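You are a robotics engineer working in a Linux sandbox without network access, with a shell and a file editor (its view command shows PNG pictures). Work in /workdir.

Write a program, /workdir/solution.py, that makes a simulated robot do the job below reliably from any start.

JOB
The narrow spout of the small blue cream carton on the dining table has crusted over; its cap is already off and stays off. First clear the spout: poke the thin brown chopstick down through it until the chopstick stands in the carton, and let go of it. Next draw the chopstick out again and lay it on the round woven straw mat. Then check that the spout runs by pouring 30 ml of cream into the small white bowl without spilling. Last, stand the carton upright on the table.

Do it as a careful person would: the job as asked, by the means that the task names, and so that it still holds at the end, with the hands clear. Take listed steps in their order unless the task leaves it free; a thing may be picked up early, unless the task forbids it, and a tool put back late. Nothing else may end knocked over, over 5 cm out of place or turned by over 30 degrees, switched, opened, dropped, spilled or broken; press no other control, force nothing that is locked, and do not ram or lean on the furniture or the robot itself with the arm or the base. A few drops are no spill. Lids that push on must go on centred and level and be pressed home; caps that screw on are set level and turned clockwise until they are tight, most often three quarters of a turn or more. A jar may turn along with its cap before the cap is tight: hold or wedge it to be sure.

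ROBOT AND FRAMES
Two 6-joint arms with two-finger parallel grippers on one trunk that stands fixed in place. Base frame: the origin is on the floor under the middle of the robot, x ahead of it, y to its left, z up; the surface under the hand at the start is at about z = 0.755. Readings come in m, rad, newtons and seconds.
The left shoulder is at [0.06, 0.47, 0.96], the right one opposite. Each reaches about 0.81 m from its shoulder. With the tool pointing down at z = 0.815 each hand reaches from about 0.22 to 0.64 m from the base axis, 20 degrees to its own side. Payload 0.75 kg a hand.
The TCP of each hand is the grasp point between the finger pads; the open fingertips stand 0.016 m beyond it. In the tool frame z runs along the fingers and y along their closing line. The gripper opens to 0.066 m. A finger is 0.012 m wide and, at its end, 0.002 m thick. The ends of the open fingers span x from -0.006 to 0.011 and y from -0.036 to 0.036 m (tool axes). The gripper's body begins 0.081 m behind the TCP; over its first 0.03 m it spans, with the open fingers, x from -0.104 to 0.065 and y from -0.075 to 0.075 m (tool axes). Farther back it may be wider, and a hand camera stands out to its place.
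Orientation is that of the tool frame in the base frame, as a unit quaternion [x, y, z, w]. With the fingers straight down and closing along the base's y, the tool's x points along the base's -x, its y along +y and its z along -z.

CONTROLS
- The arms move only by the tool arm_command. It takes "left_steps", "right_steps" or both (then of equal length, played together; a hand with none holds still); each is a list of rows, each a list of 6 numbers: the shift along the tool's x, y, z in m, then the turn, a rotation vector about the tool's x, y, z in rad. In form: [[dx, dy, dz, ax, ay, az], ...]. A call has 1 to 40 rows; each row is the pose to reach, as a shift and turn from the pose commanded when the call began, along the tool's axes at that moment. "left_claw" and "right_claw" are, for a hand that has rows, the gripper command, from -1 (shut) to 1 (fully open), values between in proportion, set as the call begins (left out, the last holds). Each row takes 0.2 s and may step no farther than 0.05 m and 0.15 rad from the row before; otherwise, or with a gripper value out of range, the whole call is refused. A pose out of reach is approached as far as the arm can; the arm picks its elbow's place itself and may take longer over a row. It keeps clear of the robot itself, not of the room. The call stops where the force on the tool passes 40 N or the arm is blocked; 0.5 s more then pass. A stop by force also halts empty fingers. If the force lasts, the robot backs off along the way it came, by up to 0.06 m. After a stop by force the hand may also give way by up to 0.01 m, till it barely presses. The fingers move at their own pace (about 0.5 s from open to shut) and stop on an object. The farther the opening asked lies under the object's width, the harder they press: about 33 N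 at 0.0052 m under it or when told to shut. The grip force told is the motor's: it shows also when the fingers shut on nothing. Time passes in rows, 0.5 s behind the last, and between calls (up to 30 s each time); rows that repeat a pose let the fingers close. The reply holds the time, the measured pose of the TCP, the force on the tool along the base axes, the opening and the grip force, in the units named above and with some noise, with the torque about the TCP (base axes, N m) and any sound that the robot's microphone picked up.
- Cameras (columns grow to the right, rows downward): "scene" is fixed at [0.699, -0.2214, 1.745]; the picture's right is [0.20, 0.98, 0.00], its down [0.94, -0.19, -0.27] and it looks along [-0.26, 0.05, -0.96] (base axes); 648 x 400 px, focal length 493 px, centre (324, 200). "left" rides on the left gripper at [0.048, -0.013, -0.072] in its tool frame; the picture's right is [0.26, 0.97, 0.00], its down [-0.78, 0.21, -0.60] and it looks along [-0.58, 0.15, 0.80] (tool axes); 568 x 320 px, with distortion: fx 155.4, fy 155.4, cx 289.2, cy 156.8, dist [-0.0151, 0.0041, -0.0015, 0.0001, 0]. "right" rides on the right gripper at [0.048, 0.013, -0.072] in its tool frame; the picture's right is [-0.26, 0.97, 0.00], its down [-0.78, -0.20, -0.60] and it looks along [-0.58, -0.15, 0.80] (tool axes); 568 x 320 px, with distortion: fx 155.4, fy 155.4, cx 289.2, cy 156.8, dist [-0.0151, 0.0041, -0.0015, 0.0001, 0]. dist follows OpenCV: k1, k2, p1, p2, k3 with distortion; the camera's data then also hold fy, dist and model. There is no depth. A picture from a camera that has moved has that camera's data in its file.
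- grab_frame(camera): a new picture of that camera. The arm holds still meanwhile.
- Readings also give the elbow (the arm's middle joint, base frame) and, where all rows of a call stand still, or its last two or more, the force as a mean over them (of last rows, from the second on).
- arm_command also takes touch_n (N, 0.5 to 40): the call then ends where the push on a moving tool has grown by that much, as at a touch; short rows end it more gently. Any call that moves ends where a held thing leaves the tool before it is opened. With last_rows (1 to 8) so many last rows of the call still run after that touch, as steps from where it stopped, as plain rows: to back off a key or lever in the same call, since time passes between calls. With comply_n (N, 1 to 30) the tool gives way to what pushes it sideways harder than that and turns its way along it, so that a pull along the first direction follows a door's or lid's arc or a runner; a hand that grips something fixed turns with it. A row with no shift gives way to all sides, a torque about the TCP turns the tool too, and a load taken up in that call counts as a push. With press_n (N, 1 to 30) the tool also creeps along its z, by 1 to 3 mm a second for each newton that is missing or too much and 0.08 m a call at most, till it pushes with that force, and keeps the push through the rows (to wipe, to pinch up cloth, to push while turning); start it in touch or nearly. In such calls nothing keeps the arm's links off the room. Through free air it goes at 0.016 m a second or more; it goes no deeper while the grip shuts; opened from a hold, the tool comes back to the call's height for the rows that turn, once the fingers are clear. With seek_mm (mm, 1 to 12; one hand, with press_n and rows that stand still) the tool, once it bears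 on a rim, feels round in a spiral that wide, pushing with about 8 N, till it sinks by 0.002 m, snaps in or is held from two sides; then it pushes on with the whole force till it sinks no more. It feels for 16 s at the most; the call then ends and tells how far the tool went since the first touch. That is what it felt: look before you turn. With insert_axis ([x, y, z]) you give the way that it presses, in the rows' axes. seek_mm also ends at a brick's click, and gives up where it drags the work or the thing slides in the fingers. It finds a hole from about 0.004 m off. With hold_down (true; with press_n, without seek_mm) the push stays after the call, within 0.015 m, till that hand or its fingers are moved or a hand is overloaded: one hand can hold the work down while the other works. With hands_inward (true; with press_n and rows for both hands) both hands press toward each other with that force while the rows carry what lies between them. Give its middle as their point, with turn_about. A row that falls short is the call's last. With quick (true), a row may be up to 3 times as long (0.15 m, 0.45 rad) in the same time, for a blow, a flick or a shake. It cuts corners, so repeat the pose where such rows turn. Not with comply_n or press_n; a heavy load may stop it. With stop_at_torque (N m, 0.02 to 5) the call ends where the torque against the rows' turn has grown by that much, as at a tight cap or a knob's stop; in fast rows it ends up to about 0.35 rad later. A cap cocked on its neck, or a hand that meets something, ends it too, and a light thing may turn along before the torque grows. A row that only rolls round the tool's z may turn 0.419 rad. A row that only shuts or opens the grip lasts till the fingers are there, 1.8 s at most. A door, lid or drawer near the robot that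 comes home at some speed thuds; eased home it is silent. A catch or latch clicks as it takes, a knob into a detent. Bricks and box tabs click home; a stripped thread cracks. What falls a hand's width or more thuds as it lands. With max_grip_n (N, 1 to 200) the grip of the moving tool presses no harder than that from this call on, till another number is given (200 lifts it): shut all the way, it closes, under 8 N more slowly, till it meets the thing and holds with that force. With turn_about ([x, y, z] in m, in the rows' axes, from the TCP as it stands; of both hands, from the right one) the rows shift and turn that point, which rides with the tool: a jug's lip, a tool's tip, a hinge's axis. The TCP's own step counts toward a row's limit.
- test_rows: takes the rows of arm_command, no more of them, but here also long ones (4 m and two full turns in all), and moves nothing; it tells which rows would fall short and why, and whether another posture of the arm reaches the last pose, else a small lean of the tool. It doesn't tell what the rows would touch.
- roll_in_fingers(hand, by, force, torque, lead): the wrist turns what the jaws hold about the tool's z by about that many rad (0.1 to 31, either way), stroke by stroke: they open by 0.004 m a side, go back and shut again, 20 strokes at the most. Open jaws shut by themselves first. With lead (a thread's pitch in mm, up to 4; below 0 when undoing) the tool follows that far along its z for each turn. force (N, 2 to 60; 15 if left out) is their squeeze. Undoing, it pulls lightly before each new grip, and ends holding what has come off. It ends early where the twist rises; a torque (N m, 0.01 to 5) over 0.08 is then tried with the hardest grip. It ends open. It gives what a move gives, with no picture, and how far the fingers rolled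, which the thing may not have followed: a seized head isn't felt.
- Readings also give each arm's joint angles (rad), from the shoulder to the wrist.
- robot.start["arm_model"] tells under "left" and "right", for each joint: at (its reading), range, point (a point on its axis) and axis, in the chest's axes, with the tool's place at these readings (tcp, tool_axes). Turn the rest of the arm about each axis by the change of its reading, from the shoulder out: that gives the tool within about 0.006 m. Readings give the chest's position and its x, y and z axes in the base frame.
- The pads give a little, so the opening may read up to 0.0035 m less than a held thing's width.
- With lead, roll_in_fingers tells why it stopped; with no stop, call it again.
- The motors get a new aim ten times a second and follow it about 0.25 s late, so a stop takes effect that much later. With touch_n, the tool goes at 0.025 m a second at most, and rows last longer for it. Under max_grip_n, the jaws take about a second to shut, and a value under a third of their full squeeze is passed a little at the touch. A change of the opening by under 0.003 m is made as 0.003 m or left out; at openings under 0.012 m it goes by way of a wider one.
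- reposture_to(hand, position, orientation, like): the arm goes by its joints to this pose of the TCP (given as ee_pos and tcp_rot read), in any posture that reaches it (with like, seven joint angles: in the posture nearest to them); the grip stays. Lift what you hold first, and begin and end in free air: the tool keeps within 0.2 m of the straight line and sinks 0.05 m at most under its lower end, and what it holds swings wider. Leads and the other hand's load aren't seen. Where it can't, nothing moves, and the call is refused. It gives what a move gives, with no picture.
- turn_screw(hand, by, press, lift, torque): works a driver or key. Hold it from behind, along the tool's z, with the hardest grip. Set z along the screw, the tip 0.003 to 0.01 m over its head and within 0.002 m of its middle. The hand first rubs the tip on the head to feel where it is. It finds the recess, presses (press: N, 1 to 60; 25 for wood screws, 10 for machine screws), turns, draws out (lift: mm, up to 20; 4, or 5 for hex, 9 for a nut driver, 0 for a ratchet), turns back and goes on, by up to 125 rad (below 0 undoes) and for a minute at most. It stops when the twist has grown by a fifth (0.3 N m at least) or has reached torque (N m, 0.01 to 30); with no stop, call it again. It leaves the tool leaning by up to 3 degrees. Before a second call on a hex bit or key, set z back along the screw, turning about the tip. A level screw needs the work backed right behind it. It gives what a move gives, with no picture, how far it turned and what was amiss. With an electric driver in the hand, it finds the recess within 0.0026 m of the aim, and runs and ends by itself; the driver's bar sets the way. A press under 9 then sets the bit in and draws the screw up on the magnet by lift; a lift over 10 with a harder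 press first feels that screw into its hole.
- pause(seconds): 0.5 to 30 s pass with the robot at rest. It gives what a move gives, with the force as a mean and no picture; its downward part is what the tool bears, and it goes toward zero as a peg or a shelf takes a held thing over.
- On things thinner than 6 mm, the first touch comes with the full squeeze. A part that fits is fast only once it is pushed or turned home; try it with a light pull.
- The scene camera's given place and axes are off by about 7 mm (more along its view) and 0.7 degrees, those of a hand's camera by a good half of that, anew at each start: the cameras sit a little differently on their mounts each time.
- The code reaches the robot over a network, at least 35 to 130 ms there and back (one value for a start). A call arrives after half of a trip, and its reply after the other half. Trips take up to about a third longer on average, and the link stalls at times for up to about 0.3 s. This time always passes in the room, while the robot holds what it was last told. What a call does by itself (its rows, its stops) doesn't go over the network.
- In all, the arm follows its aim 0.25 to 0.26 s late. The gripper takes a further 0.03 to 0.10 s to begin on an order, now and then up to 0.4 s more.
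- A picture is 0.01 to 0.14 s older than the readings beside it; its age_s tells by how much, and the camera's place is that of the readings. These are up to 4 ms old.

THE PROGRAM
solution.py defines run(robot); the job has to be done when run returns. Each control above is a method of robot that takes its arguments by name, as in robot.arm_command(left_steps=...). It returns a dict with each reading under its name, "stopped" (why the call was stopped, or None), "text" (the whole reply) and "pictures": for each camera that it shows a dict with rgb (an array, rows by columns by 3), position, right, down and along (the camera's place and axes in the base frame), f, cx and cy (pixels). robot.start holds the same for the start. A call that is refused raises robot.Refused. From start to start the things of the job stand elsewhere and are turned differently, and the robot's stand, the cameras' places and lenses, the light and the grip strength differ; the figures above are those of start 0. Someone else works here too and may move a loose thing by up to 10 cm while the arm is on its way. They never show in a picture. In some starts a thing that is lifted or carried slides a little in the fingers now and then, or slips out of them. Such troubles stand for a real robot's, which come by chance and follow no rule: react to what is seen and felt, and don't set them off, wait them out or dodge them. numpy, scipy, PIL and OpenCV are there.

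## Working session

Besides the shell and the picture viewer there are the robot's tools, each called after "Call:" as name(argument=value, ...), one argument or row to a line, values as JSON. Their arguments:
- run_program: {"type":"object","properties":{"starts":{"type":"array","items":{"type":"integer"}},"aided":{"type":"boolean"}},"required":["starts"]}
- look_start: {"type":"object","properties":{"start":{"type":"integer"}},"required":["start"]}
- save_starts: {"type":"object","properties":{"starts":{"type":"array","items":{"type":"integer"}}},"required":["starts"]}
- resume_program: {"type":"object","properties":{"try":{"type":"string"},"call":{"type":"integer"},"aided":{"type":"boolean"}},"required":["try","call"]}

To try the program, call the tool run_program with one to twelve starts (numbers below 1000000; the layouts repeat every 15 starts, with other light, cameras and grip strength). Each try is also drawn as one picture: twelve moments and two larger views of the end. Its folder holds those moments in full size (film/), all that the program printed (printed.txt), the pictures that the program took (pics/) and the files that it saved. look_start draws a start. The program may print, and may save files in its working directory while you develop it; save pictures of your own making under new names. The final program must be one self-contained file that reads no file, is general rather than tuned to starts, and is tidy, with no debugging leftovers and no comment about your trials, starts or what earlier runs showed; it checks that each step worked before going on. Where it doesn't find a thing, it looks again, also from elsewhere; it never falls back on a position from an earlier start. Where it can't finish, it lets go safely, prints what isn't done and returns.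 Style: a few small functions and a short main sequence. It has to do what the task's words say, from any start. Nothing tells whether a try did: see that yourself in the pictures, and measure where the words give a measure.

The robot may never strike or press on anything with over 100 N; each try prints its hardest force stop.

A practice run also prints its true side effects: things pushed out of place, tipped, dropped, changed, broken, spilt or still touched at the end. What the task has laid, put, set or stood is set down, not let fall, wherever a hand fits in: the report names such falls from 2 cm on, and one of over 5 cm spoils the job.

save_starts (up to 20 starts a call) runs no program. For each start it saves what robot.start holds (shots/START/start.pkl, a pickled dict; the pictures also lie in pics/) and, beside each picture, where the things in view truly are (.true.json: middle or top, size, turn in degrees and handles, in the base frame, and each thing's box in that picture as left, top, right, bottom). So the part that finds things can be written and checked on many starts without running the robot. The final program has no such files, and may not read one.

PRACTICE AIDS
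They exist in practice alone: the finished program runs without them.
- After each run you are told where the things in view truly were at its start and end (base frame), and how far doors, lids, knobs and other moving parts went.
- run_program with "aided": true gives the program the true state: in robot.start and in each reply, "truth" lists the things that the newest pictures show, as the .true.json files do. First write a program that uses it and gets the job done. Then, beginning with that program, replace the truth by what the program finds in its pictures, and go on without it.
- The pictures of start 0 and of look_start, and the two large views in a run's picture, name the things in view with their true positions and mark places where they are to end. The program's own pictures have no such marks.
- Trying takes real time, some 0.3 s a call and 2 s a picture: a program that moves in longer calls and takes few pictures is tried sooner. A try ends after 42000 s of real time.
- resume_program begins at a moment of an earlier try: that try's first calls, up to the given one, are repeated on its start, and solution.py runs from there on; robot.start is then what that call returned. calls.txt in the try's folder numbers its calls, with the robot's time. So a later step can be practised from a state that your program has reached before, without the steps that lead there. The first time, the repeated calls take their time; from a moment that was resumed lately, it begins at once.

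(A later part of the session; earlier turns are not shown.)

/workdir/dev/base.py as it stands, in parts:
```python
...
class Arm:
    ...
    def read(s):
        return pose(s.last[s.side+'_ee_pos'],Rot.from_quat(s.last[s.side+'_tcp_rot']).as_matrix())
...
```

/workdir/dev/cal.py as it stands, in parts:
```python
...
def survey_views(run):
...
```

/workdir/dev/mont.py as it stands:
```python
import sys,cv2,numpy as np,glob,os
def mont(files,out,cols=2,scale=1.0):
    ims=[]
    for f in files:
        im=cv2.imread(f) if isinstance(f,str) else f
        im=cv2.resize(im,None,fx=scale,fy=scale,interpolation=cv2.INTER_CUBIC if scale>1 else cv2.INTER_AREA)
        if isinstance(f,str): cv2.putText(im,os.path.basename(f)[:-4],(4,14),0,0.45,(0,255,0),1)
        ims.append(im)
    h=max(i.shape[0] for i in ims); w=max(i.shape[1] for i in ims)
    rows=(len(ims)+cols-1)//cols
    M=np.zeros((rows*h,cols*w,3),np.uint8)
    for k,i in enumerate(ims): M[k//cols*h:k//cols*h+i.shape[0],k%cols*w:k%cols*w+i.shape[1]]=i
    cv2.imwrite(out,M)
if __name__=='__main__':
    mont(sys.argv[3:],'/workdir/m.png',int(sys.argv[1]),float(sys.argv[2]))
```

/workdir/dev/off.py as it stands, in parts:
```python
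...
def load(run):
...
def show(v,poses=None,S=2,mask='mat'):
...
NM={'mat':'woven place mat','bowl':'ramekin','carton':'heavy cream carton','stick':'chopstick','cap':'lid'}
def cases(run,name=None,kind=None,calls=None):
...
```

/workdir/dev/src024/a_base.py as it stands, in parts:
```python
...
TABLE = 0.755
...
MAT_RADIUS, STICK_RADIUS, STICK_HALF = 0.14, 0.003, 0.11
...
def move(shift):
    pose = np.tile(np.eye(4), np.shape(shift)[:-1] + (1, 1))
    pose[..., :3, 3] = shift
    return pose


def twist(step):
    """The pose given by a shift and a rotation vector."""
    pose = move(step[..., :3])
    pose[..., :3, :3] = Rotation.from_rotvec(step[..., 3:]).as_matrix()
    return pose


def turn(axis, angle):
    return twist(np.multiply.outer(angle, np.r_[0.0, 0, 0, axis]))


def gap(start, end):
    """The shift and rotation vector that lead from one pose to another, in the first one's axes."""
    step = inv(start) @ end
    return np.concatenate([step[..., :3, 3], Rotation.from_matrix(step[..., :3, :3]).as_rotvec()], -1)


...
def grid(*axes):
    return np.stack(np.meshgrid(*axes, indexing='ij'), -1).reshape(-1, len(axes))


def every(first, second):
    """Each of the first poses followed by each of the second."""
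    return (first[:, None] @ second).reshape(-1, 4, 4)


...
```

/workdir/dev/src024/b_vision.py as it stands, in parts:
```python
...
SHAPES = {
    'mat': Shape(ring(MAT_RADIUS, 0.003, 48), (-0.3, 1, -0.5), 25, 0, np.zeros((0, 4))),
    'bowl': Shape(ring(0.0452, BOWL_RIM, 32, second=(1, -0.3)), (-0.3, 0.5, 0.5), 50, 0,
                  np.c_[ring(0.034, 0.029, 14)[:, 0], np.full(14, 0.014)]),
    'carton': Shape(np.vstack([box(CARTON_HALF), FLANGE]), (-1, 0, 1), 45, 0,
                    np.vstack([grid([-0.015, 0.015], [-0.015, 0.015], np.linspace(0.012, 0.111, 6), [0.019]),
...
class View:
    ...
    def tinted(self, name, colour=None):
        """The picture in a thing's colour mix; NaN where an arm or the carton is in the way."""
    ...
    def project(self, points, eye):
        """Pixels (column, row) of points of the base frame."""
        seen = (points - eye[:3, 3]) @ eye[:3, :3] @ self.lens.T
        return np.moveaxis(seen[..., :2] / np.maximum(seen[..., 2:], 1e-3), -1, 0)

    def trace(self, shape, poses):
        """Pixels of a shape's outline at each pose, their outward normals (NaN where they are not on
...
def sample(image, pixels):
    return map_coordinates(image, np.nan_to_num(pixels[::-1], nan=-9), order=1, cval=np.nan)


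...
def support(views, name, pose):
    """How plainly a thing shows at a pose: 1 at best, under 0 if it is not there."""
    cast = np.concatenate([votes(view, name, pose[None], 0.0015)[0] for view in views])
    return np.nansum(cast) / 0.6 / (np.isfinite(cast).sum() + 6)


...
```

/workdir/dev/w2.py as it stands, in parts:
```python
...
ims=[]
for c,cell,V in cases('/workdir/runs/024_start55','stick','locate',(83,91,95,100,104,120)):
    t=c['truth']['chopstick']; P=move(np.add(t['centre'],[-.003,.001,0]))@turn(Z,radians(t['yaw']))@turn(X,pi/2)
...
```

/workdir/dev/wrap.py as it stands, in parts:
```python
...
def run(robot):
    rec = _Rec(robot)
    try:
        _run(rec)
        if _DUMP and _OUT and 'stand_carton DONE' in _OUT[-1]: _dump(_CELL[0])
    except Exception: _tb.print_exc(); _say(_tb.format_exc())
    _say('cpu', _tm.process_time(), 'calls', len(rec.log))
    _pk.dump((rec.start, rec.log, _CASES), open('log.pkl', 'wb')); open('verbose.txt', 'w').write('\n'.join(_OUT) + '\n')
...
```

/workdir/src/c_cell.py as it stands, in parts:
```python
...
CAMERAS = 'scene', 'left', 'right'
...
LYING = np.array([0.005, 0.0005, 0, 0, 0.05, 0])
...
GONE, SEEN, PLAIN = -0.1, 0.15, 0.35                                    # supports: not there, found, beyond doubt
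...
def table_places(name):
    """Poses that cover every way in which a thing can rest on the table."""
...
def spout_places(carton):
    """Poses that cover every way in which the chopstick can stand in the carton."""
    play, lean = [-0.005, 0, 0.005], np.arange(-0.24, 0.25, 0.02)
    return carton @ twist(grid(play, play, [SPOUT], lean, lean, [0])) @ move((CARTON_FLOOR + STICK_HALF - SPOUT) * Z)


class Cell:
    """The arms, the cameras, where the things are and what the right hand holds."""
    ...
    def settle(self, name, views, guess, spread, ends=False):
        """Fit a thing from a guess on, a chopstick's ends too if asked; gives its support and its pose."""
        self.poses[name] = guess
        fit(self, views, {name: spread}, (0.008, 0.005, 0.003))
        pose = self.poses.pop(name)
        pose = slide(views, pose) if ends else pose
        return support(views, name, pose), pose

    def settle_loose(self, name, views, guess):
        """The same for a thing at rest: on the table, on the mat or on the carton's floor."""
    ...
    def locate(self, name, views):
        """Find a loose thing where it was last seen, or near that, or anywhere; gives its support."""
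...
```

```bash
cd /workdir && for s in 41 45 46 47 48 51 52 53 54 56; do echo "== $s $(grep -c . runs/024_start$s/verbose.txt)"; grep " tip " runs/024_start$s/verbose.txt | awk '{if ($8>0) printf "%s/%s:%s ", $4,$6,$8}'; echo; grep track_carton runs/024_start$s/verbose.txt | cut -c1-150; done
```

```text
== 41 124
91.5/91.2:8.2 91.5/92.0:12.5 91.5/91.5:13.5 91.5/91.4:15.0 84.5/84.5:23.8 92.2/92.2:27.0 85.2/85.5:27.2 92.4/92.4:30.0 85.4/85.8:27.8 92.7/92.7:34.0 85.7/85.6:28.0 66.0/65.9:29.5 
217 track_carton hold [-0.097  -0.      0.0257] [ 0.9638  0.     -0.2665] err [ 2.  1. -1.] tilt 1
224 track_carton hold [-0.0966 -0.      0.0263] [ 0.9638  0.     -0.2665] err [ 3.  1. -1.] tilt 0
320 track_carton hold [-0.0982 -0.      0.0362] [ 0.9295  0.     -0.3689] err [ 2.  1. -0.] tilt 6
323 track_carton hold [-0.0997 -0.      0.0352] [ 0.9324  0.     -0.3614] err [ 1.  1. -1.] tilt 0
== 45 158
87.0/87.4:3.2 88.5/87.9:7.2 88.5/89.0:11.2 88.5/88.3:12.0 88.5/88.8:12.0 81.5/81.7:22.5 89.3/89.4:26.5 82.3/82.5:25.0 89.8/89.8:29.8 82.8/83.4:28.0 90.0/90.4:32.5 83.0/83.0:31.0 66.0/66.2:29.2 
260 track_carton hold [-0.097  -0.      0.0259] [ 0.9659  0.     -0.2588] err [-1.  4. -1.] tilt 2
267 track_carton hold [-0.0966 -0.      0.0255] [ 0.9659  0.     -0.2588] err [ 1.  3. -0.] tilt 2
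358 track_carton hold [-0.0967 -0.      0.0266] [ 0.9628  0.     -0.2704] err [ 0.  3. -1.] tilt 1
361 track_carton hold [-0.0979 -0.      0.0305] [ 0.9542  0.     -0.2991] err [-1.  2. -0.] tilt 2
== 46 106
88.5/88.5:2.0 91.5/91.6:18.5 91.5/91.6:26.8 84.5/84.5:30.8 66.0/65.7:30.8 
215 track_carton hold [-0.0966  0.      0.0255] [ 0.9659  0.     -0.2588] err [ 3. -0. -3.] tilt 0
222 track_carton hold [-0.1018  0.      0.0358] [ 0.9428  0.     -0.3333] err [ 5. -1. -4.] tilt 4
229 track_carton hold [-0.102  0.     0.035] [ 0.9441  0.     -0.3295] err [ 5. -0. -4.] tilt 1
302 track_carton hold [-0.0997  0.      0.0348] [ 0.9415  0.     -0.3371] err [ 5.  0. -3.] tilt 0
305 track_carton hold [-0.1043  0.      0.0411] [ 0.928   0.     -0.3726] err [ 5.  0. -7.] tilt 2
== 47 134
88.5/88.8:2.0 90.0/89.7:6.5 90.0/90.0:10.0 90.0/90.0:11.8 90.0/90.0:20.2 83.0/83.3:20.8 91.0/90.8:26.0 84.0/84.3:23.5 91.6/91.9:32.0 84.6/84.8:31.0 66.0/65.7:31.0 
243 track_carton hold [-0.0966  0.      0.0265] [ 0.9659  0.     -0.2588] err [-3. -7.  0.] tilt 2
250 track_carton hold [-0.0976  0.      0.0281] [ 0.9606  0.     -0.2781] err [ -7. -10.  -3.] tilt 1
257 track_carton hold [-0.0972  0.      0.0287] [ 0.9606  0.     -0.2781] err [-6. -9. -2.] tilt 0
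344 track_carton hold [-0.0966  0.      0.0296] [ 0.9583  0.     -0.2858] err [ -5. -10.  -3.] tilt 0
347 track_carton hold [-0.1007  0.      0.033 ] [ 0.9493  0.     -0.3144] err [-4. -7. -1.] tilt 2
== 48 159
93.0/92.8:3.8 94.5/94.6:10.5 94.5/94.5:13.2 94.5/94.4:14.8 94.5/94.4:18.0 87.5/88.0:27.5 94.8/95.1:31.8 87.8/87.6:28.5 66.0/66.0:27.0 
340 track_carton hold [-0.097  -0.      0.0263] [ 0.9659  0.     -0.2588] err [ 2.  1. -1.] tilt 1
347 track_carton hold [-0.0992 -0.      0.0307] [ 0.9542  0.     -0.2991] err [ 5.  2. -3.] tilt 3
436 track_carton hold [-0.0985 -0.      0.0482] [ 0.8898  0.     -0.4563] err [ 5.  3. -3.] tilt 9
439 track_carton hold [-0.0985 -0.      0.0482] [ 0.8898  0.     -0.4563] err [ 2.  1. -0.] tilt 2
== 51 116
88.5/88.8:6.5 88.5/88.7:8.2 88.5/88.0:10.2 88.5/88.6:11.2 81.5/81.7:19.8 89.6/89.4:26.5 82.6/82.8:24.0 90.2/90.1:30.2 83.2/83.2:27.8 90.4/90.9:34.8 83.4/83.6:34.8 66.0/65.9:34.8 
233 track_carton hold [-0.0978  0.      0.0257] [ 0.968   0.     -0.2511] err [ 5. -1.  1.] tilt 2
240 track_carton hold [-0.0972  0.      0.0265] [ 0.9659  0.     -0.2588] err [ 6. -2.  1.] tilt 1
331 track_carton hold [-0.0965  0.      0.0269] [ 0.9649  0.     -0.2627] err [ 6. -1.  1.] tilt 1
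334 track_carton hold [-0.0971  0.      0.0271] [ 0.9649  0.     -0.2627] err [ 5. -1.  1.] tilt 1
== 52 110
87.0/87.0:2.0 88.5/88.5:6.8 88.5/88.5:7.8 88.5/88.5:10.5 88.5/88.5:10.0 81.5/81.3:18.0 89.8/90.0:26.0 82.8/82.7:24.2 90.3/90.6:32.5 83.3/83.3:31.8 66.0/65.6:31.5 
219 track_carton hold [-0.0962  0.      0.0255] [ 0.9659  0.     -0.2588] err [ 1.  1. -0.] tilt 0
226 track_carton hold [-0.0952  0.      0.0337] [ 0.9518  0.     -0.3068] err [ 7. -0. -0.] tilt 1
310 track_carton hold [-0.0951  0.      0.0336] [ 0.9505  0.     -0.3106] err [ 6. -0.  0.] tilt 2
313 track_carton hold [-0.0964  0.      0.0266] [ 0.9628  0.     -0.2704] err [2. 1. 0.] tilt 2
== 53 111
67.5/67.7:2.0 90.0/90.0:4.5 90.0/90.0:7.0 90.0/90.0:8.5 90.0/90.0:9.5 83.0/83.0:16.0 91.5/91.3:21.5 84.5/84.5:19.5 92.6/92.8:31.5 85.6/85.4:29.5 66.0/66.2:30.0 
211 track_carton hold [-0.0966  0.      0.0263] [ 0.9659  0.     -0.2588] err [-5.  2. -1.] tilt 2
218 track_carton hold [-0.0954  0.      0.027 ] [ 0.9638  0.     -0.2665] err [-2.  3.  2.] tilt 2
305 track_carton hold [-0.0959  0.      0.0351] [ 0.9394  0.     -0.3427] err [-2.  4.  1.] tilt 4
308 track_carton hold [-0.0963  0.      0.0345] [ 0.9394  0.     -0.3427] err [-5.  2. -2.] tilt 1
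== 54 140
87.0/87.1:2.0 90.0/90.1:8.2 90.0/90.1:11.0 90.0/90.3:15.5 90.0/89.9:14.5 83.0/83.0:24.5 90.6/90.6:29.5 83.6/83.6:25.2 90.9/91.0:31.8 83.9/84.2:29.0 66.0/65.6:28.2 
240 track_carton hold [-0.0973 -0.      0.0247] [ 0.9664  0.     -0.2569] err [ 3.  3. -4.] tilt 1
247 track_carton hold [-0.1032 -0.      0.0301] [ 0.9611  0.     -0.2762] err [ 7.  4. -7.] tilt 3
334 track_carton hold [-0.1028 -0.      0.0307] [ 0.9611  0.     -0.2762] err [ 7.  4. -7.] tilt 2
337 track_carton hold [-0.1041 -0.      0.0494] [ 0.909   0.     -0.4167] err [13.  3. -9.] tilt 2
== 56 123
90.0/90.2:9.2 90.0/90.2:11.2 90.0/90.3:15.8 90.0/89.6:22.8 83.0/83.2:18.8 91.1/91.3:29.2 84.1/83.9:25.0 91.5/91.4:33.0 84.5/84.8:28.8 66.0/66.1:28.8 
228 track_carton hold [-0.0954 -0.      0.026 ] [ 0.9638  0.     -0.2665] err [1. 1. 0.] tilt 1
235 track_carton hold [-0.0973 -0.      0.0322] [ 0.9468  0.     -0.322 ] err [ 1.  1. -1.] tilt 4
321 track_carton hold [-0.0963 -0.      0.0325] [ 0.9441  0.     -0.3295] err [ 1. -0.  0.] tilt 0
324 track_carton hold [-0.1002 -0.      0.0379] [ 0.9295  0.     -0.3689] err [ 1.  1. -2.] tilt 3
```

```bash
cd /workdir/dev && export OMP_NUM_THREADS=1 OPENBLAS_NUM_THREADS=1 && cat > w3.py <<'EOF'
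from off import *
ims=[]
for c,cell,V in cases('/workdir/runs/024_start48','stick','locate',(83,106,128)):
    t=c['truth']['chopstick']; P=move(np.add(t['centre'],[.003,.0015,0]))@turn(Z,radians(t['yaw']))@turn(X,pi/2)
    s,Q=cell.settle('stick',V,P,LYING)
    print(c['call'],'true',t['centre'],t['yaw'],'support %.2f'%s,Q[:3,3]*1e3,[ '%s%d %.2f'%(v.camera[0],v.call,support([v],'stick',Q)) for v in V])
    v=V[-1]; ims.append(show(v,{'stick':move([9,9,9])},1,None)); ims.append(show(v,{'stick':Q},1,'stick'))
mont(ims,'/workdir/m.png',2)
st,log,C=pickle.load(open('/workdir/runs/024_start51/log.pkl','rb'))
for i in list(range(83,89))+list(range(107,112)):
    n,kw,r=log[i]
    if n!='grab_frame': print(i+1,n,{k:v for k,v in kw.items() if 'steps' not in k},r['right_ee_pos'],r['right_gripper_width'],r['right_finger_force'],r['right_contact_force'],[t['centre'] for t in r.get('truth',[]) if t['name']=='chopstick'])
np.set_printoptions(precision=4)
st,log,C=pickle.load(open('/workdir/runs/024_start45/log.pkl','rb'))
for i in range(98,140):
    n,kw,r=log[i]
    if 'right_steps' in kw: print(i+1,np.array(kw['right_steps'][-1]),r['right_ee_pos'],r['right_joint angles'])
EOF
python w3.py
```

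```text
83 true [0.395, -0.376, 0.758] 158.0 support 0.16 [ 398.55 -374.72  758.  ] ['s81 0.00', 'l82 0.00', 'r83 0.16']
106 true [0.395, -0.376, 0.758] 158.0 support 0.32 [ 398.74 -374.8   758.01] ['s104 0.25', 'l105 0.00', 'r106 0.29']
128 true [0.395, -0.376, 0.758] 158.0 support 0.10 [ 399.52 -375.11  758.01] ['s126 0.05', 'l127 0.00', 'r128 0.08']
84 arm_command {} [0.3481, -0.3892, 0.7726] 0.034 0.1 [4.2, 1.3, 5.7] [[0.362, -0.304, 0.758]]
85 arm_command {} [0.3495, -0.3899, 0.772] 0.034 0.0 [-11.5, -4.6, 3.9] [[0.362, -0.304, 0.758]]
86 arm_command {} [0.3514, -0.3886, 0.7745] 0.034 0.0 [-0.2, -1.1, -7.8] [[0.362, -0.304, 0.758]]
87 arm_command {'max_grip_n': 200, 'right_claw': -1.0} [0.3536, -0.3879, 0.7783] 0.0 16.9 [2.7, -0.1, -4.4] [[0.364, -0.304, 0.758]]
88 pause {'seconds': 1} [0.354, -0.3878, 0.7785] 0.0 17.1 [2.7, 0.9, -3.5] [[0.364, -0.304, 0.758]]
89 arm_command {'max_grip_n': 200, 'right_claw': 0.030303030303030276} [0.3539, -0.388, 0.7786] 0.034 0.0 [-4.3, -1.5, 0.5] [[0.364, -0.304, 0.758]]
108 arm_command {} [0.3507, -0.3911, 0.7742] 0.034 0.1 [4.6, 0.9, 6.4] [[0.364, -0.304, 0.758]]
109 arm_command {'max_grip_n': 200, 'right_claw': -1.0} [0.3504, -0.3908, 0.7737] 0.0046 22.1 [3.4, -0.9, 7.0] [[0.362, -0.304, 0.758]]
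110 pause {'seconds': 0.5} [0.3503, -0.3908, 0.7737] 0.0046 21.8 [3.1, -1.1, 7.3] [[0.362, -0.304, 0.758]]
112 arm_command {} [0.3513, -0.3895, 0.7959] 0.0046 22.3 [-4.0, -0.8, -10.9] [[0.363, -0.303, 0.781]]
100 [ 0.0354  0.0018 -0.0037  0.0048 -0.0105 -0.0154] [0.5282, -0.1923, 1.0931] [0.202, 0.326, 0.0, 1.691, -1.365, -1.141, 1.012]
101 [-0.0179  0.0049 -0.0034 -0.0041 -0.0213 -0.0249] [0.5267, -0.1944, 1.0926] [0.197, 0.328, 0.0, 1.696, -1.361, -1.157, 1.009]
102 [-0.0006  0.0015  0.0023  0.002   0.0042  0.0048] [0.5254, -0.1939, 1.0925] [0.199, 0.325, 0.0, 1.7, -1.361, -1.157, 1.014]
111 [ 0.0137 -0.0072  0.0015 -0.0006  0.0051  0.0116] [0.5251, -0.1936, 1.0915] [0.199, 0.326, 0.0, 1.702, -1.36, -1.157, 1.007]
112 [-0.0019 -0.0007  0.0006 -0.0006 -0.0014  0.0045] [0.5268, -0.1935, 1.0931] [0.199, 0.33, 0.0, 1.693, -1.36, -1.157, 1.007]
121 [-0.0119  0.0082 -0.0014 -0.0006  0.0014 -0.0142] [0.5261, -0.1924, 1.0941] [0.201, 0.326, 0.0, 1.691, -1.367, -1.154, 1.023]
130 [ 0.0138 -0.0083  0.0011  0.0004  0.0021  0.0105] [0.5272, -0.1937, 1.0914] [0.199, 0.33, 0.0, 1.696, -1.36, -1.152, 1.011]
131 [-0.0197  0.0042 -0.0021 -0.0066 -0.0144 -0.0306] [0.5274, -0.1938, 1.0941] [0.197, 0.33, 0.0, 1.686, -1.37, -1.159, 1.023]
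```

View /workdir/m.png

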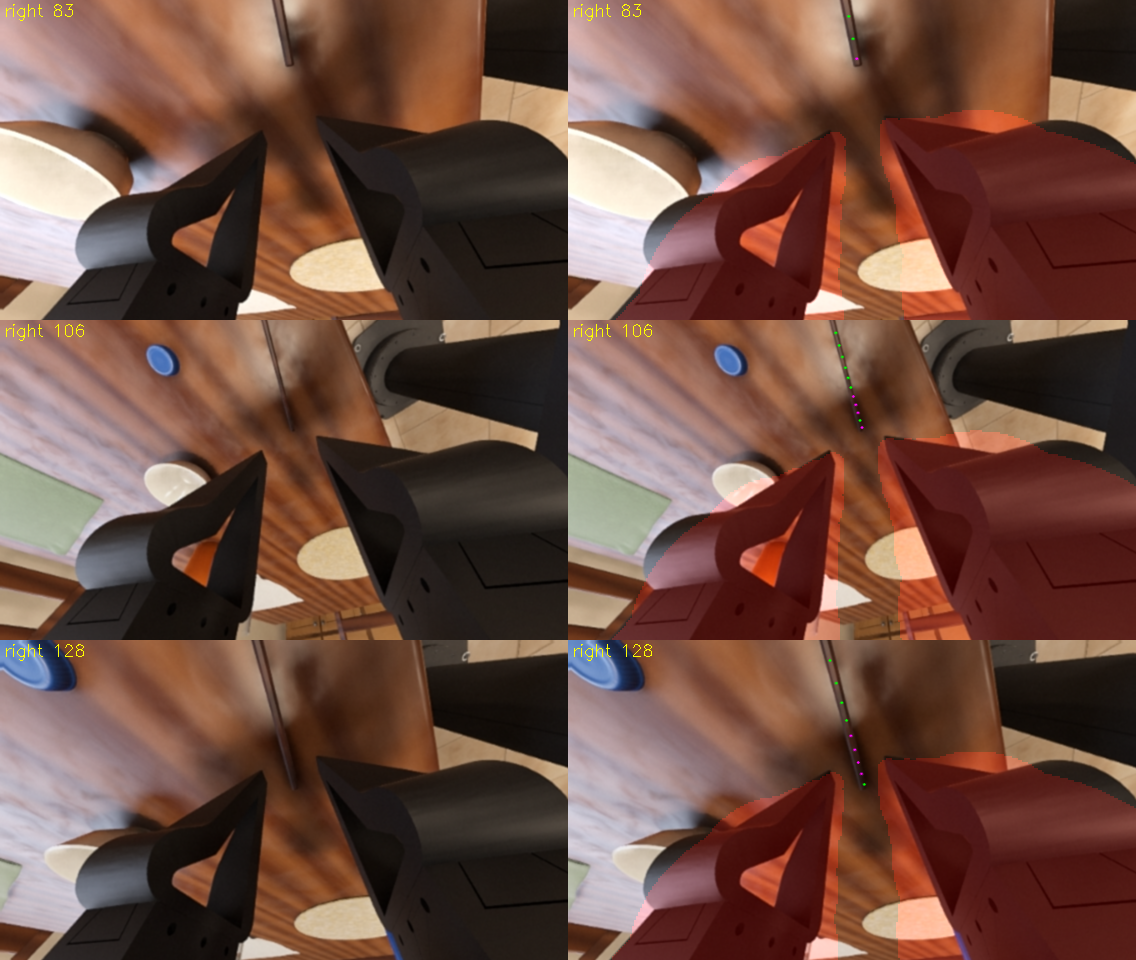

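```bash
cd /workdir/dev && export OMP_NUM_THREADS=1 OPENBLAS_NUM_THREADS=1 && cat > w4.py <<'EOF'
# dataset of lying-stick locate cases with the true pose in the program's frame -> /tmp/stick_*.pkl (index only)
from off import *
from multiprocessing import Pool
def truepose(c,cell):
    T=c['truth']; t=T['chopstick']
    if t['centre'][2]>.765 or t['centre'][2]<.75: return None
    P=move(t['centre'])@turn(Z,radians(t['yaw']))@turn(X,pi/2)
    return P
def one(run):
    out=[]; G=None
    try: st,log,C=pickle.load(open(run+'/log.pkl','rb'))
    except Exception as e: return run,out
    if not C: return run,out
    # gauge from the first case: true -> program frame
    c=C[0]; T=c['truth']
    if 'chopstick' not in T: return run,out
    ns=[n for n in ('mat','bowl','carton','cap') if NM[n] in T]
    A=np.array([T[NM[n]]['centre'][:2] for n in ns]); B=np.array([c['poses'][n][:2,3] for n in ns])
    a,b=A-A.mean(0),B-B.mean(0); ang=np.arctan2((a[:,0]*b[:,1]-a[:,1]*b[:,0]).sum(),(a*b).sum())
    G=move([*B.mean(0),0])@turn(Z,ang)@move([*-A.mean(0),0])
    for c,cell,V in cases(run,'stick','locate'):
        P=truepose(c,cell)
        if P is None or cell.load: continue
        P=G@P; cell.poses.pop('stick'); s,Q=cell.settle('stick',V,P,LYING*[.5,1,1,1,.3,1])
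        if norm(gap(P,Q)[:3])>.004: Q=P
        out.append((c['call'],Q))
    return run,out
if __name__=='__main__':
    runs=sum((sorted(glob.glob(f'/workdir/runs/{p}*')) for p in ('021','023','024')),[])
    with Pool(2) as p: D=dict(p.map(one,runs))
    pickle.dump(D,open('/workdir/dev/sticks.pkl','wb'))
    for r,o in D.items(): print(r[-11:],len(o),end='; ')
EOF
time python w4.py
```

```text
021_start32 4; 021_start33 4; 021_start34 4; 021_start35 4; 021_start36 4; 021_start37 4; 021_start39 4; 021_start40 4; 021_start41 3; 021_start42 3; 021_start43 9; 021_start44 0; 023_start32 4; 023_start35 4; 023_start41 4; 023_start42 4; 023_start43 4; 023_start44 4; 023_start45 3; 023_start46 7; 023_start47 7; 023_start48 7; 023_start49 4; 023_start53 8; 024_start41 4; 024_start45 4; 024_start46 5; 024_start47 4; 024_start48 25; 024_start50 0; 024_start51 7; 024_start52 4; 024_start53 5; 024_start54 4; 024_start55 126; 024_start56 4; 
real	0m34.784s
user	0m40.349s
sys	0m5.620s
```

```bash
cd /workdir/dev && export OMP_NUM_THREADS=1 OPENBLAS_NUM_THREADS=1 && cat > w5.py <<'EOF'
# per-point cross profiles of the true stick (rgb), and of false places beside it
from off import *
from multiprocessing import Pool
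D=pickle.load(open('/workdir/dev/sticks.pkl','rb'))
def feats(v,Q,hid):
    px,nr,sc=v.trace(SHAPES['stick'],Q); half=STICK_RADIUS*sc; span=np.maximum(.0015*sc,1.8); core=np.maximum(half-span,0)
    offs=[-half-2*span,-half-span,-np.maximum(half-1,0),-core,0*core,core,np.maximum(half-1,0),half+span,half+2*span]
    ims=[np.where(hid,np.nan,v.rgb[...,k]) for k in range(3)]
    F=np.array([[sample(im,px+nr*o) for im in ims] for o in offs]) # 9,3,n,22
    F=F.reshape(27,-1).T; half=half.ravel(); ok=np.isfinite(F).all(1)&(half>.4)
    return np.c_[F,half][ok]
def one(run):
    T=dict(D[run][:12]); pos,neg=[],[]; done=set(); rng=np.random.default_rng(0)
    if not T: return pos,neg
    for c,cell,V in cases(run,'stick','locate',list(T)):
        Q=T[c['call']]
        for v in V:
            if v.call in done: continue
            done.add(v.call); hid=np.isnan(v.tinted('stick')); tag=[int(run[-11:-8])*100+int(run[-2:]),v.call,CAMERAS.index(v.camera),Q[2,3]>.76,np.nanmedian(np.where(hid,np.nan,v.rgb[...,0]))]
            f=feats(v,Q[None],hid); pos.append(np.c_[f,np.tile(tag,(len(f),1))])
            N=Q@move(np.c_[rng.choice([-1,1],12)*rng.uniform(.012,.07,12),np.zeros(12),rng.uniform(-.05,.05,12)])@turn(Y,rng.uniform(-.1,.1,12))
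            f=feats(v,N,hid); neg.append(np.c_[f,np.tile(tag,(len(f),1))])
    return pos,neg
if __name__=='__main__':
    with Pool(2) as p: R=p.map(one,list(D))
    P=np.vstack([x for r in R for x in r[0]]); N=np.vstack([x for r in R for x in r[1]])
    np.savez('/workdir/dev/prof.npz',P=P,N=N); print(P.shape,N.shape)
EOF
time python w5.py && cat > w6.py <<'EOF'
import numpy as np
np.set_printoptions(precision=2,suppress=True,linewidth=180)
d=np.load('/workdir/dev/prof.npz'); P,N=d['P'],d['N']
P=P[P[:,31]==0]; N=N[N[:,31]==0]
def L(A,k,mix=(1,0,-.3)): return np.log(np.maximum(A[:,3*k:3*k+3]@mix,0)+10)
def con(A,mix=(1,0,-.3)): return np.minimum(L(A,1,mix)-L(A,3,mix),L(A,7,mix)-L(A,5,mix))
print('by half width')
for lo,hi in ((.4,.6),(.6,.8),(.8,1),(1,1.25),(1.25,1.5),(1.5,2),(2,3),(3,5),(5,20)):
    p=P[(P[:,27]>lo)&(P[:,27]<=hi)]; n=N[(N[:,27]>lo)&(N[:,27]<=hi)]
    print(lo,hi,len(p),np.percentile(con(p),[5,25,50,75]),'neg',np.percentile(con(n),[50,90,99]),'core rgb',np.median(p[:,12:15],0),'side',np.median(p[:,3:6],0))
print('by side level (half>1.2)')
p=P[P[:,27]>1.2]; n=N[N[:,27]>1.2]
side=lambda A: np.exp(np.minimum(L(A,1),L(A,7)))-10
for lo,hi in ((0,30),(30,40),(40,50),(50,60),(60,75),(75,90),(90,110),(110,140),(140,300)):
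    a=p[(side(p)>lo)&(side(p)<=hi)]; b=n[(side(n)>lo)&(side(n)<=hi)]
    if len(a): print(lo,hi,len(a),np.percentile(con(a),[5,25,50,75]),'neg',len(b),np.percentile(con(b),[50,90,99]),'core rgb',np.median(a[:,12:15],0),'side',np.median(a[:,3:6],0))
EOF
python w6.py
```

```text
(7219, 33) (86847, 33)
by half width
0.4 0.6 112 [0.01 0.08 0.12 0.18] neg [-0.09  0.04  0.29] core rgb [105.4   59.36  37.14] side [122.45  72.04  46.08]
0.6 0.8 1688 [-0.05  0.08  0.13  0.19] neg [-0.09  0.02  0.14] core rgb [105.47  60.21  37.13] side [133.78  81.26  53.07]
0.8 1 367 [0.04 0.16 0.23 0.28] neg [-0.06  0.02  0.13] core rgb [99.51 56.37 36.85] side [134.32  79.97  52.7 ]
1 1.25 896 [0.05 0.18 0.29 0.43] neg [-0.06  0.02  0.18] core rgb [92.47 58.64 45.37] side [125.04  81.02  60.64]
1.25 1.5 1024 [0.05 0.21 0.31 0.44] neg [-0.05  0.01  0.09] core rgb [88.38 55.57 41.36] side [134.3   85.85  61.9 ]
1.5 2 340 [-0.12  0.18  0.32  0.5 ] neg [-0.04  0.02  0.14] core rgb [84.84 54.25 42.06] side [126.29  78.51  55.88]
2 3 585 [-0.17  0.11  0.32  0.52] neg [-0.04  0.01  0.18] core rgb [75.93 52.24 45.09] side [147.71 114.27  96.3 ]
3 5 294 [-0.33 -0.07  0.15  0.27] neg [-0.03  0.01  0.11] core rgb [70.66 47.57 41.82] side [82.62 62.34 51.53]
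5 20 100 [-0.    0.22  0.34  0.44] neg [-0.03  0.01  0.09] core rgb [93.3  64.18 56.9 ] side [162.97 142.43 122.08]
by side level (half>1.2)
0 30 14 [-0.56 -0.43 -0.27 -0.04] neg 113 [-0.26  0.03  0.39] core rgb [51.03 32.87 27.1 ] side [62.43 40.18 27.39]
30 40 62 [-0.41 -0.21 -0.03  0.12] neg 79 [-0.25  0.    0.31] core rgb [52.78 30.84 24.48] side [59.74 35.47 22.03]
40 50 111 [-0.27 -0.06  0.11  0.19] neg 203 [-0.07  0.01  0.34] core rgb [47.92 29.78 23.69] side [62.37 37.33 25.8 ]
50 60 155 [-0.2   0.    0.13  0.23] neg 660 [-0.09  0.02  0.25] core rgb [55.89 35.17 27.3 ] side [74.2  46.75 32.47]
60 75 215 [-0.13  0.04  0.15  0.26] neg 2031 [-0.08  0.02  0.16] core rgb [66.23 41.38 32.55] side [87.51 54.24 39.36]
75 90 281 [-0.14  0.08  0.19  0.3 ] neg 3116 [-0.06  0.02  0.2 ] core rgb [77.81 48.84 39.54] side [104.11  66.48  47.58]
90 110 756 [0.02 0.15 0.25 0.35] neg 6356 [-0.05  0.01  0.16] core rgb [89.76 56.69 42.97] side [123.63  78.9   55.52]
110 140 759 [0.2  0.33 0.43 0.54] neg 12740 [-0.04  0.01  0.11] core rgb [91.39 59.07 46.01] side [158.02 120.19 101.78]
140 300 328 [0.31 0.43 0.55 0.66] neg 6580 [-0.02  0.01  0.13] core rgb [102.42  70.51  59.3 ] side [205.13 179.27 161.26]
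real	0m12.153s
user	0m15.973s
sys	0m1.491s
```

```bash
cd /workdir/dev && export OMP_NUM_THREADS=1 OPENBLAS_NUM_THREADS=1 && cat > w7.py <<'EOF'
from cal import *
cell,V=survey_views('/workdir/runs/024_start55'); cell.poses={}
xs,ys=np.arange(.3,.72,.02),np.arange(-.56,.3,.02); G=grid(xs,ys,[TABLE]); tiles=[]
for v in V:
    if v.camera!='right': continue
    eye=v.eye(); px=v.project(G,eye); d=((G-eye[:3,3])@eye[:3,2]); vis=np.isfinite(sample(v.tinted('mat'),px))&(d>.02)
    half=np.where(vis,155*.003/np.maximum(d,.01),0).reshape(len(xs),len(ys))
    im=cv2.applyColorMap(np.uint8(np.clip(half/2,0,1)*255),cv2.COLORMAP_JET); im=cv2.resize(im[::-1,::-1],None,fx=7,fy=7,interpolation=cv2.INTER_NEAREST)
    cv2.putText(im,'%d eye z %.2f'%(len(tiles),eye[2,3]),(4,14),0,.5,(255,255,255),1); tiles.append(im)
mont(tiles,'/workdir/m.png',4)
EOF
python w7.py; cat > w8.py <<'EOF'
import numpy as np
np.set_printoptions(precision=2,suppress=True,linewidth=180)
d=np.load('/workdir/dev/prof.npz'); P,N=d['P'],d['N']
P=P[(P[:,31]==0)&(P[:,27]>.6)]; N=N[(N[:,31]==0)&(N[:,27]>.6)]
def L(A,k,mix,o=10): return np.log(np.maximum(A[:,3*k:3*k+3]@mix,0)+o)
def rep(name,f):
    out=name.ljust(34)
    for sel in (lambda A:A[:,27]<1,lambda A:(A[:,27]>=1)&(A[:,27]<2),lambda A:A[:,27]>=2):
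        p,n=f(P[sel(P)]),f(N[sel(N)]); out+=' | '+' '.join('%.2f@%.2f'%((p>t).mean(),t) for t in np.percentile(n,[90,97,99]))
    print(out)
for mix in ((1,0,-.3),(1,0,0),(1,0,-.6),(1,0,-.9),(1,1,-1.2),(.5,.5,-.3),(1,-.5,0),(0,1,0)):
    c=lambda A:(L(A,1,mix)-L(A,3,mix),L(A,7,mix)-L(A,5,mix))
    rep('min %s'%(mix,),lambda A:np.minimum(*c(A)))
mix=(1,0,-.3)
c=lambda A:(L(A,1,mix)-L(A,3,mix),L(A,7,mix)-L(A,5,mix))
for k in (.15,.3,.5): rep('sym %.2f'%k,lambda A:np.minimum(*c(A))-k*np.abs(L(A,1,mix)-L(A,7,mix)))
e=lambda A:(L(A,1,mix)-L(A,2,mix),L(A,7,mix)-L(A,6,mix))
rep('edge',lambda A:np.minimum(*e(A)))
rep('edge or core',lambda A:np.minimum(*np.maximum(e(A),c(A))))
rep('curv',lambda A:np.minimum(c(A)[0]-(L(A,0,mix)-L(A,1,mix)),c(A)[1]-(L(A,8,mix)-L(A,7,mix))))
rep('curv.5',lambda A:np.minimum(c(A)[0]-.5*(L(A,0,mix)-L(A,1,mix)),c(A)[1]-.5*(L(A,8,mix)-L(A,7,mix))))
rep('abs curv',lambda A:np.minimum(c(A)[0]-.5*abs(L(A,0,mix)-L(A,1,mix)),c(A)[1]-.5*abs(L(A,8,mix)-L(A,7,mix))))
def two(A):
    a,b=c(A); return np.maximum(np.minimum(a,b),.5*np.minimum(-a,-b))
rep('two-sided',two)
EOF
python w8.py
```

```text
min (1, 0, -0.3)                   | 0.90@0.02 0.76@0.08 0.54@0.14 | 0.97@0.01 0.92@0.07 0.86@0.13 | 0.81@0.01 0.77@0.05 0.62@0.16
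min (1, 0, 0)                      | 0.89@0.02 0.74@0.09 0.51@0.15 | 0.95@0.02 0.90@0.07 0.82@0.13 | 0.80@0.01 0.75@0.06 0.57@0.20
min (1, 0, -0.6)                   | 0.90@0.01 0.77@0.07 0.58@0.12 | 0.98@0.01 0.95@0.07 0.91@0.12 | 0.82@0.01 0.79@0.04 0.69@0.12
min (1, 0, -0.9)                   | 0.87@0.01 0.76@0.06 0.65@0.09 | 0.98@0.01 0.96@0.05 0.93@0.09 | 0.77@0.01 0.73@0.04 0.66@0.08
min (1, 1, -1.2)                   | 0.90@0.02 0.75@0.09 0.54@0.14 | 0.98@0.02 0.94@0.08 0.89@0.13 | 0.84@0.01 0.79@0.06 0.68@0.16
min (0.5, 0.5, -0.3)               | 0.89@0.02 0.73@0.09 0.51@0.15 | 0.95@0.02 0.90@0.08 0.83@0.14 | 0.81@0.01 0.76@0.06 0.59@0.19
min (1, -0.5, 0)                   | 0.90@0.01 0.78@0.07 0.55@0.12 | 0.96@0.01 0.93@0.06 0.86@0.12 | 0.80@0.01 0.76@0.05 0.62@0.14
min (0, 1, 0)                      | 0.85@0.03 0.69@0.12 0.44@0.21 | 0.88@0.02 0.84@0.09 0.76@0.16 | 0.76@0.02 0.71@0.08 0.54@0.25
sym 0.15                           | 0.87@0.01 0.72@0.07 0.52@0.13 | 0.95@0.01 0.90@0.06 0.85@0.11 | 0.79@0.00 0.76@0.04 0.65@0.12
sym 0.30                           | 0.83@-0.00 0.68@0.06 0.50@0.12 | 0.93@0.00 0.88@0.05 0.83@0.10 | 0.76@-0.00 0.73@0.03 0.64@0.10
sym 0.50                           | 0.77@-0.01 0.63@0.05 0.49@0.11 | 0.89@-0.00 0.85@0.04 0.81@0.09 | 0.72@-0.01 0.70@0.02 0.62@0.09
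edge                               | 0.90@0.02 0.76@0.08 0.54@0.14 | 0.97@0.02 0.93@0.07 0.88@0.12 | 0.81@0.01 0.76@0.04 0.64@0.11
edge or core                       | 0.90@0.02 0.76@0.08 0.54@0.14 | 0.98@0.02 0.93@0.07 0.87@0.13 | 0.85@0.01 0.80@0.07 0.64@0.17
curv                               | 0.78@0.02 0.67@0.05 0.54@0.08 | 0.91@0.02 0.86@0.06 0.78@0.11 | 0.74@0.01 0.68@0.05 0.55@0.14
curv.5                             | 0.87@0.01 0.79@0.05 0.63@0.09 | 0.95@0.01 0.91@0.05 0.83@0.12 | 0.78@0.01 0.75@0.05 0.61@0.14
abs curv                           | 0.87@-0.01 0.80@0.03 0.65@0.08 | 0.95@-0.00 0.92@0.04 0.83@0.11 | 0.78@0.00 0.75@0.03 0.62@0.12
two-sided                          | 0.87@0.04 0.75@0.08 0.54@0.14 | 0.96@0.02 0.92@0.07 0.86@0.13 | 0.84@0.02 0.78@0.06 0.61@0.17
```

View /workdir/m.png

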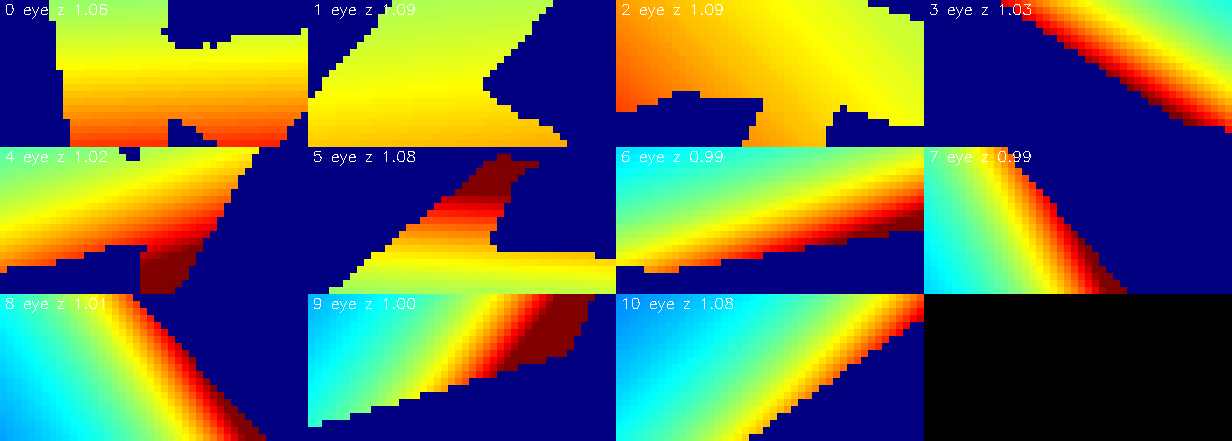

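```bash
cd /workdir/dev && export OMP_NUM_THREADS=1 OPENBLAS_NUM_THREADS=1 && cat > w9.py <<'EOF'
# system test of locate('stick'): python w9.py variant...
import off
from off import *
from multiprocessing import Pool
D=pickle.load(open('/workdir/dev/sticks.pkl','rb'))
BASE=SHAPES['stick']; V0=off.votes; C0=off.contrast
def variant(spec):
    if spec=='src': return
    o=dict(c=.28,b=.3,sym=0,end=0,half=.8); o.update({k:float(v) for k,v in (p.split('=') for p in spec.split(',') if '=' in p)})
    al=np.linspace(-.105,.105,22)
    if o['end']: al=np.r_[-.165,-.145,-.125,al,.125,.145,.165]
    SHAPES['stick']=BASE._replace(outline=np.array([(a*Z,Z,X,-X) for a in al]),colour=(1,0,-o['b']),contrast=o['c'])
    def contrast(image, shape, pixels, normals, scale, span):
        if not shape.radius: return C0(image, shape, pixels, normals, scale, span)
        at=lambda off_: sample(image, pixels + normals * off_) / shape.contrast
        half = shape.radius * scale; core = np.maximum(half - span, 0)
        return np.where(half > o['half'], [at(-half - span) - at(-core), at(half + span) - at(core)], np.nan)
    def votes(view,name,poses,blur):
        if name!='stick': return V0(view,name,poses,blur)
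        key=(name,spec); cache=view.__dict__.setdefault('_c',{})
        if key not in cache: cache[key]=view.tinted(name)
        image,result=cache[key],[]
        for first in range(0,len(poses),20000):
            pixels,normals,scale=view.trace(SHAPES[name],poses[first:first+20000])
            s=contrast(image,SHAPES[name],pixels,normals,scale,np.maximum(blur*scale,1.8))
            c=np.clip(s.min(0)-o['sym']*np.ptp(s,axis=0),0,1)
            result.append(np.where(np.abs(al)>.11,-o['end']*np.maximum(c-.2,0),c-.4))
        return np.concatenate(result)
    off.votes=votes; off.contrast=contrast
def judge(P,Q):
    if P[2,2]>.5: return 2
    d=np.abs(gap(Q,P)[:3]); ang=norm(np.cross(P[:3,2],Q[:3,2]))
    return 0 if d[0]<.005 and d[2]<.015 and ang<.07 else 1 if d[0]<.008 and ang<.12 else 2
def one(a):
    run,spec=a; variant(spec); T=D[run]
    T=dict(T[:10]+T[10::12]); out=[]
    if not T: return out
    for c,cell,V in cases(run,'stick','locate',list(T)):
        Q=T[c['call']]; rng=np.random.default_rng(c['call'])
        cell.poses['stick']=Q; s0=cell.locate('stick',V); j0=judge(cell.poses['stick'],Q)
        a=rng.uniform(0,6.28); cell.poses['stick']=move(rng.uniform(.03,.1)*np.r_[np.cos(a),np.sin(a),0])@Q
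        s1=cell.locate('stick',V); j1=judge(cell.poses['stick'],Q)
        out.append((run[-11:],c['call'],s0,j0,s1,j1))
    return out
if __name__=='__main__':
    for spec in sys.argv[1:]:
        t=time.time()
        with Pool(2) as p: R=sum(p.map(one,[(r,spec) for r in D if '021' not in r or r[-2:] in ('33','36','39','40','43')],1),[])
        A=np.array([r[2:] for r in R]); f=lambda s,j:'right %d along %d wrong %d none %d'%(*[((s>SEEN)&(j==k)).sum() for k in range(3)],(s<=SEEN).sum())
        print(spec.ljust(34),'| true prior:',f(A[:,0],A[:,1]),'| moved:',f(A[:,2],A[:,3]),'| %.0fs'%(time.time()-t),np.percentile(A[:,0],[5,25,50]))
        print('    ',' '.join('%s/%d:%s'%(r[0][1:3]+r[0][-3:],r[1],' '.join('%.2f%s'%(s,' ~X'[j]) for s,j in (r[2:4],r[4:6]))) for r in R if (r[3] and r[2]>SEEN) or (r[5] and r[4]>SEEN))[:1500],flush=True)
EOF
timeout 570 python w9.py base c=.2,sym=.3
```

```text
base                               | true prior: right 134 along 3 wrong 1 none 20 | moved: right 105 along 18 wrong 8 none 27 | 198s [0.11 0.33 0.55]
     21t39/81:0.39  0.52X 21t40/160:0.88  0.62~ 21t43/80:0.27  0.31~ 23t35/83:0.58  0.58X 23t43/83:0.38  0.34~ 23t44/83:0.41  0.63X 23t44/173:0.79  0.68~ 23t46/94:0.28  0.37~ 23t46/108:0.36  0.29~ 23t47/76:0.44  0.47~ 23t47/91:0.24  0.26~ 23t47/97:0.40  0.36~ 23t48/93:0.30~ 0.30~ 24t41/175:0.88  0.70~ 24t47/70:0.70  0.44X 24t47/76:0.40  0.42~ 24t48/106:0.50~ 0.50~ 24t48/121:0.37  0.49~ 24t48/128:0.33~ 0.33~ 24t48/203:0.34  0.43~ 24t52/83:0.55  0.40X 24t53/173:0.90  0.79~ 24t54/70:0.72  0.40~ 24t55/76:0.49  0.33X 24t55/182:0.10  0.30X 24t55/244:0.28X 0.27X
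c=.2,sym=.3                        | true prior: right 129 along 8 wrong 0 none 21 | moved: right 103 along 17 wrong 9 none 29 | 221s [0.09 0.32 0.55]
     21t39/81:0.39  0.47X 21t40/160:0.89  0.64~ 21t43/80:0.20~ 0.27  21t43/100:0.23  0.68X 21t43/120:0.33~ 0.67X 23t32/83:0.17  0.54X 23t35/83:0.58  0.53X 23t43/83:0.36~ 0.27~ 23t44/83:0.40  0.61X 23t44/173:0.81  0.69~ 23t46/94:0.28  0.38~ 23t46/108:0.43  0.34~ 23t47/70:0.71  0.54X 23t47/76:0.40  0.41~ 23t47/91:0.27  0.26~ 23t47/97:0.48  0.44~ 23t48/83:0.27~ 0.27~ 23t48/93:0.30~ 0.32~ 24t47/70:0.71  0.56X 24t47/76:0.40  0.39~ 24t48/106:0.45~ 0.45~ 24t48/121:0.38  0.48~ 24t48/128:0.32~ 0.32~ 24t48/203:0.43~ 0.43~ 24t52/83:0.58  0.32X 24t53/173:0.90  0.79~ 24t54/70:0.71  0.40~
```

```bash
cd /workdir/dev && export OMP_NUM_THREADS=1 OPENBLAS_NUM_THREADS=1 && python - <<'EOF'
s=open('w9.py').read()
s=s.replace("o=dict(c=.28,b=.3,sym=0,end=0,half=.8)","o=dict(c=.28,b=.3,sym=0,end=0,half=.8,neg=.4,loc=0,two=0,keep=1.5)")
s=s.replace("-o['end']*np.maximum(c-.2,0),c-.4))","-o['end']*np.maximum(c-.2,0),(c-o['neg'])*.6/(1-o['neg'])))")
s=s.replace("    off.votes=votes; off.contrast=contrast\n","""    off.votes=votes; off.contrast=contrast
    ev=lambda views,name,poses,blur=.0015: sum(np.nansum(votes(v,name,poses,blur),1) for v in views)
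    def search2(views,name,poses,blur):
        total=np.zeros(len(poses))
        for view in sorted(views,key=lambda view:view.camera!='scene'):
            total+=np.nansum(votes(view,name,poses,blur),1)
            if len(poses)>5000:
                keep=total>=np.median(total); poses,total=poses[keep],total[keep]
        if not o['two']: return poses[total.argmax()]
        poses=every(poses[np.argsort(-total)[:60]],twist(grid([-.0013,0,.0013],[0],[-.013,0,.013],[0],[-.012,0,.012],[0])))
        return poses[ev(views,name,poses).argmax()]
    def locate(self,name,views):
        last=self.poses[name]
        seen,pose=self.settle_loose(name,views,last); best=ev(views,name,pose[None])[0]+o['keep']
        for within,needed in ((.13,SEEN+.1),(np.inf,PLAIN+.05)):
            for places in [table_places(name),spout_places(self.poses['carton'])]:
                near=places[norm(places[:,:2,3]-last[:2,3],axis=1)<within]
                if len(near):
                    rival=self.settle_loose(name,views,search2(views,name,near,.003)); e=ev(views,name,rival[1][None])[0]
                    if e>best and rival[0]>needed: (seen,pose),best=rival,e
            if seen>SEEN: break
        self.poses[name]=pose if seen>SEEN else last
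        return seen
    if o['loc']: Cell.locate=locate
""")
open('w9.py','w').write(s)
EOF
(python w9.py c=.22,b=.5,neg=.3,loc=1,two=1 c=.22,b=.5,neg=.3,loc=1,two=1,end=3,sym=.15 > /tmp/w9.txt 2>&1 &); sleep 560; cat /tmp/w9.txt
```

```text
c=.22,b=.5,neg=.3,loc=1,two=1      | true prior: right 152 along 0 wrong 6 none 0 | moved: right 139 along 7 wrong 10 none 2 | 105s [0.36 0.48 0.64]
     21t39/68:0.68  0.49X 21t39/74:0.56X 0.55X 21t39/81:0.53X 0.53X 21t43/80:0.37  0.35~ 23t32/83:0.37  0.30~ 23t42/83:0.36X 0.36X 23t43/83:0.41  0.43~ 23t44/83:0.65X 0.65X 23t46/94:0.41  0.35~ 23t47/104:0.43  0.40X 23t48/93:0.34  0.42~ 24t47/83:0.33  0.28~ 24t48/128:0.21  0.40~ 24t52/83:0.66  0.51X 24t55/91:0.41X 0.39X 24t55/244:0.42X 0.45X 24t55/630:0.45  0.34X
c=.22,b=.5,neg=.3,loc=1,two=1,end=3,sym=.15 | true prior: right 151 along 1 wrong 0 none 6 | moved: right 143 along 2 wrong 2 none 11 | 143s [0.24 0.33 0.46]
     21t39/81:0.34  0.32X 23t46/94:0.26~ 0.27~ 23t47/104:0.36  0.35~ 24t55/244:0.27  0.26X
```

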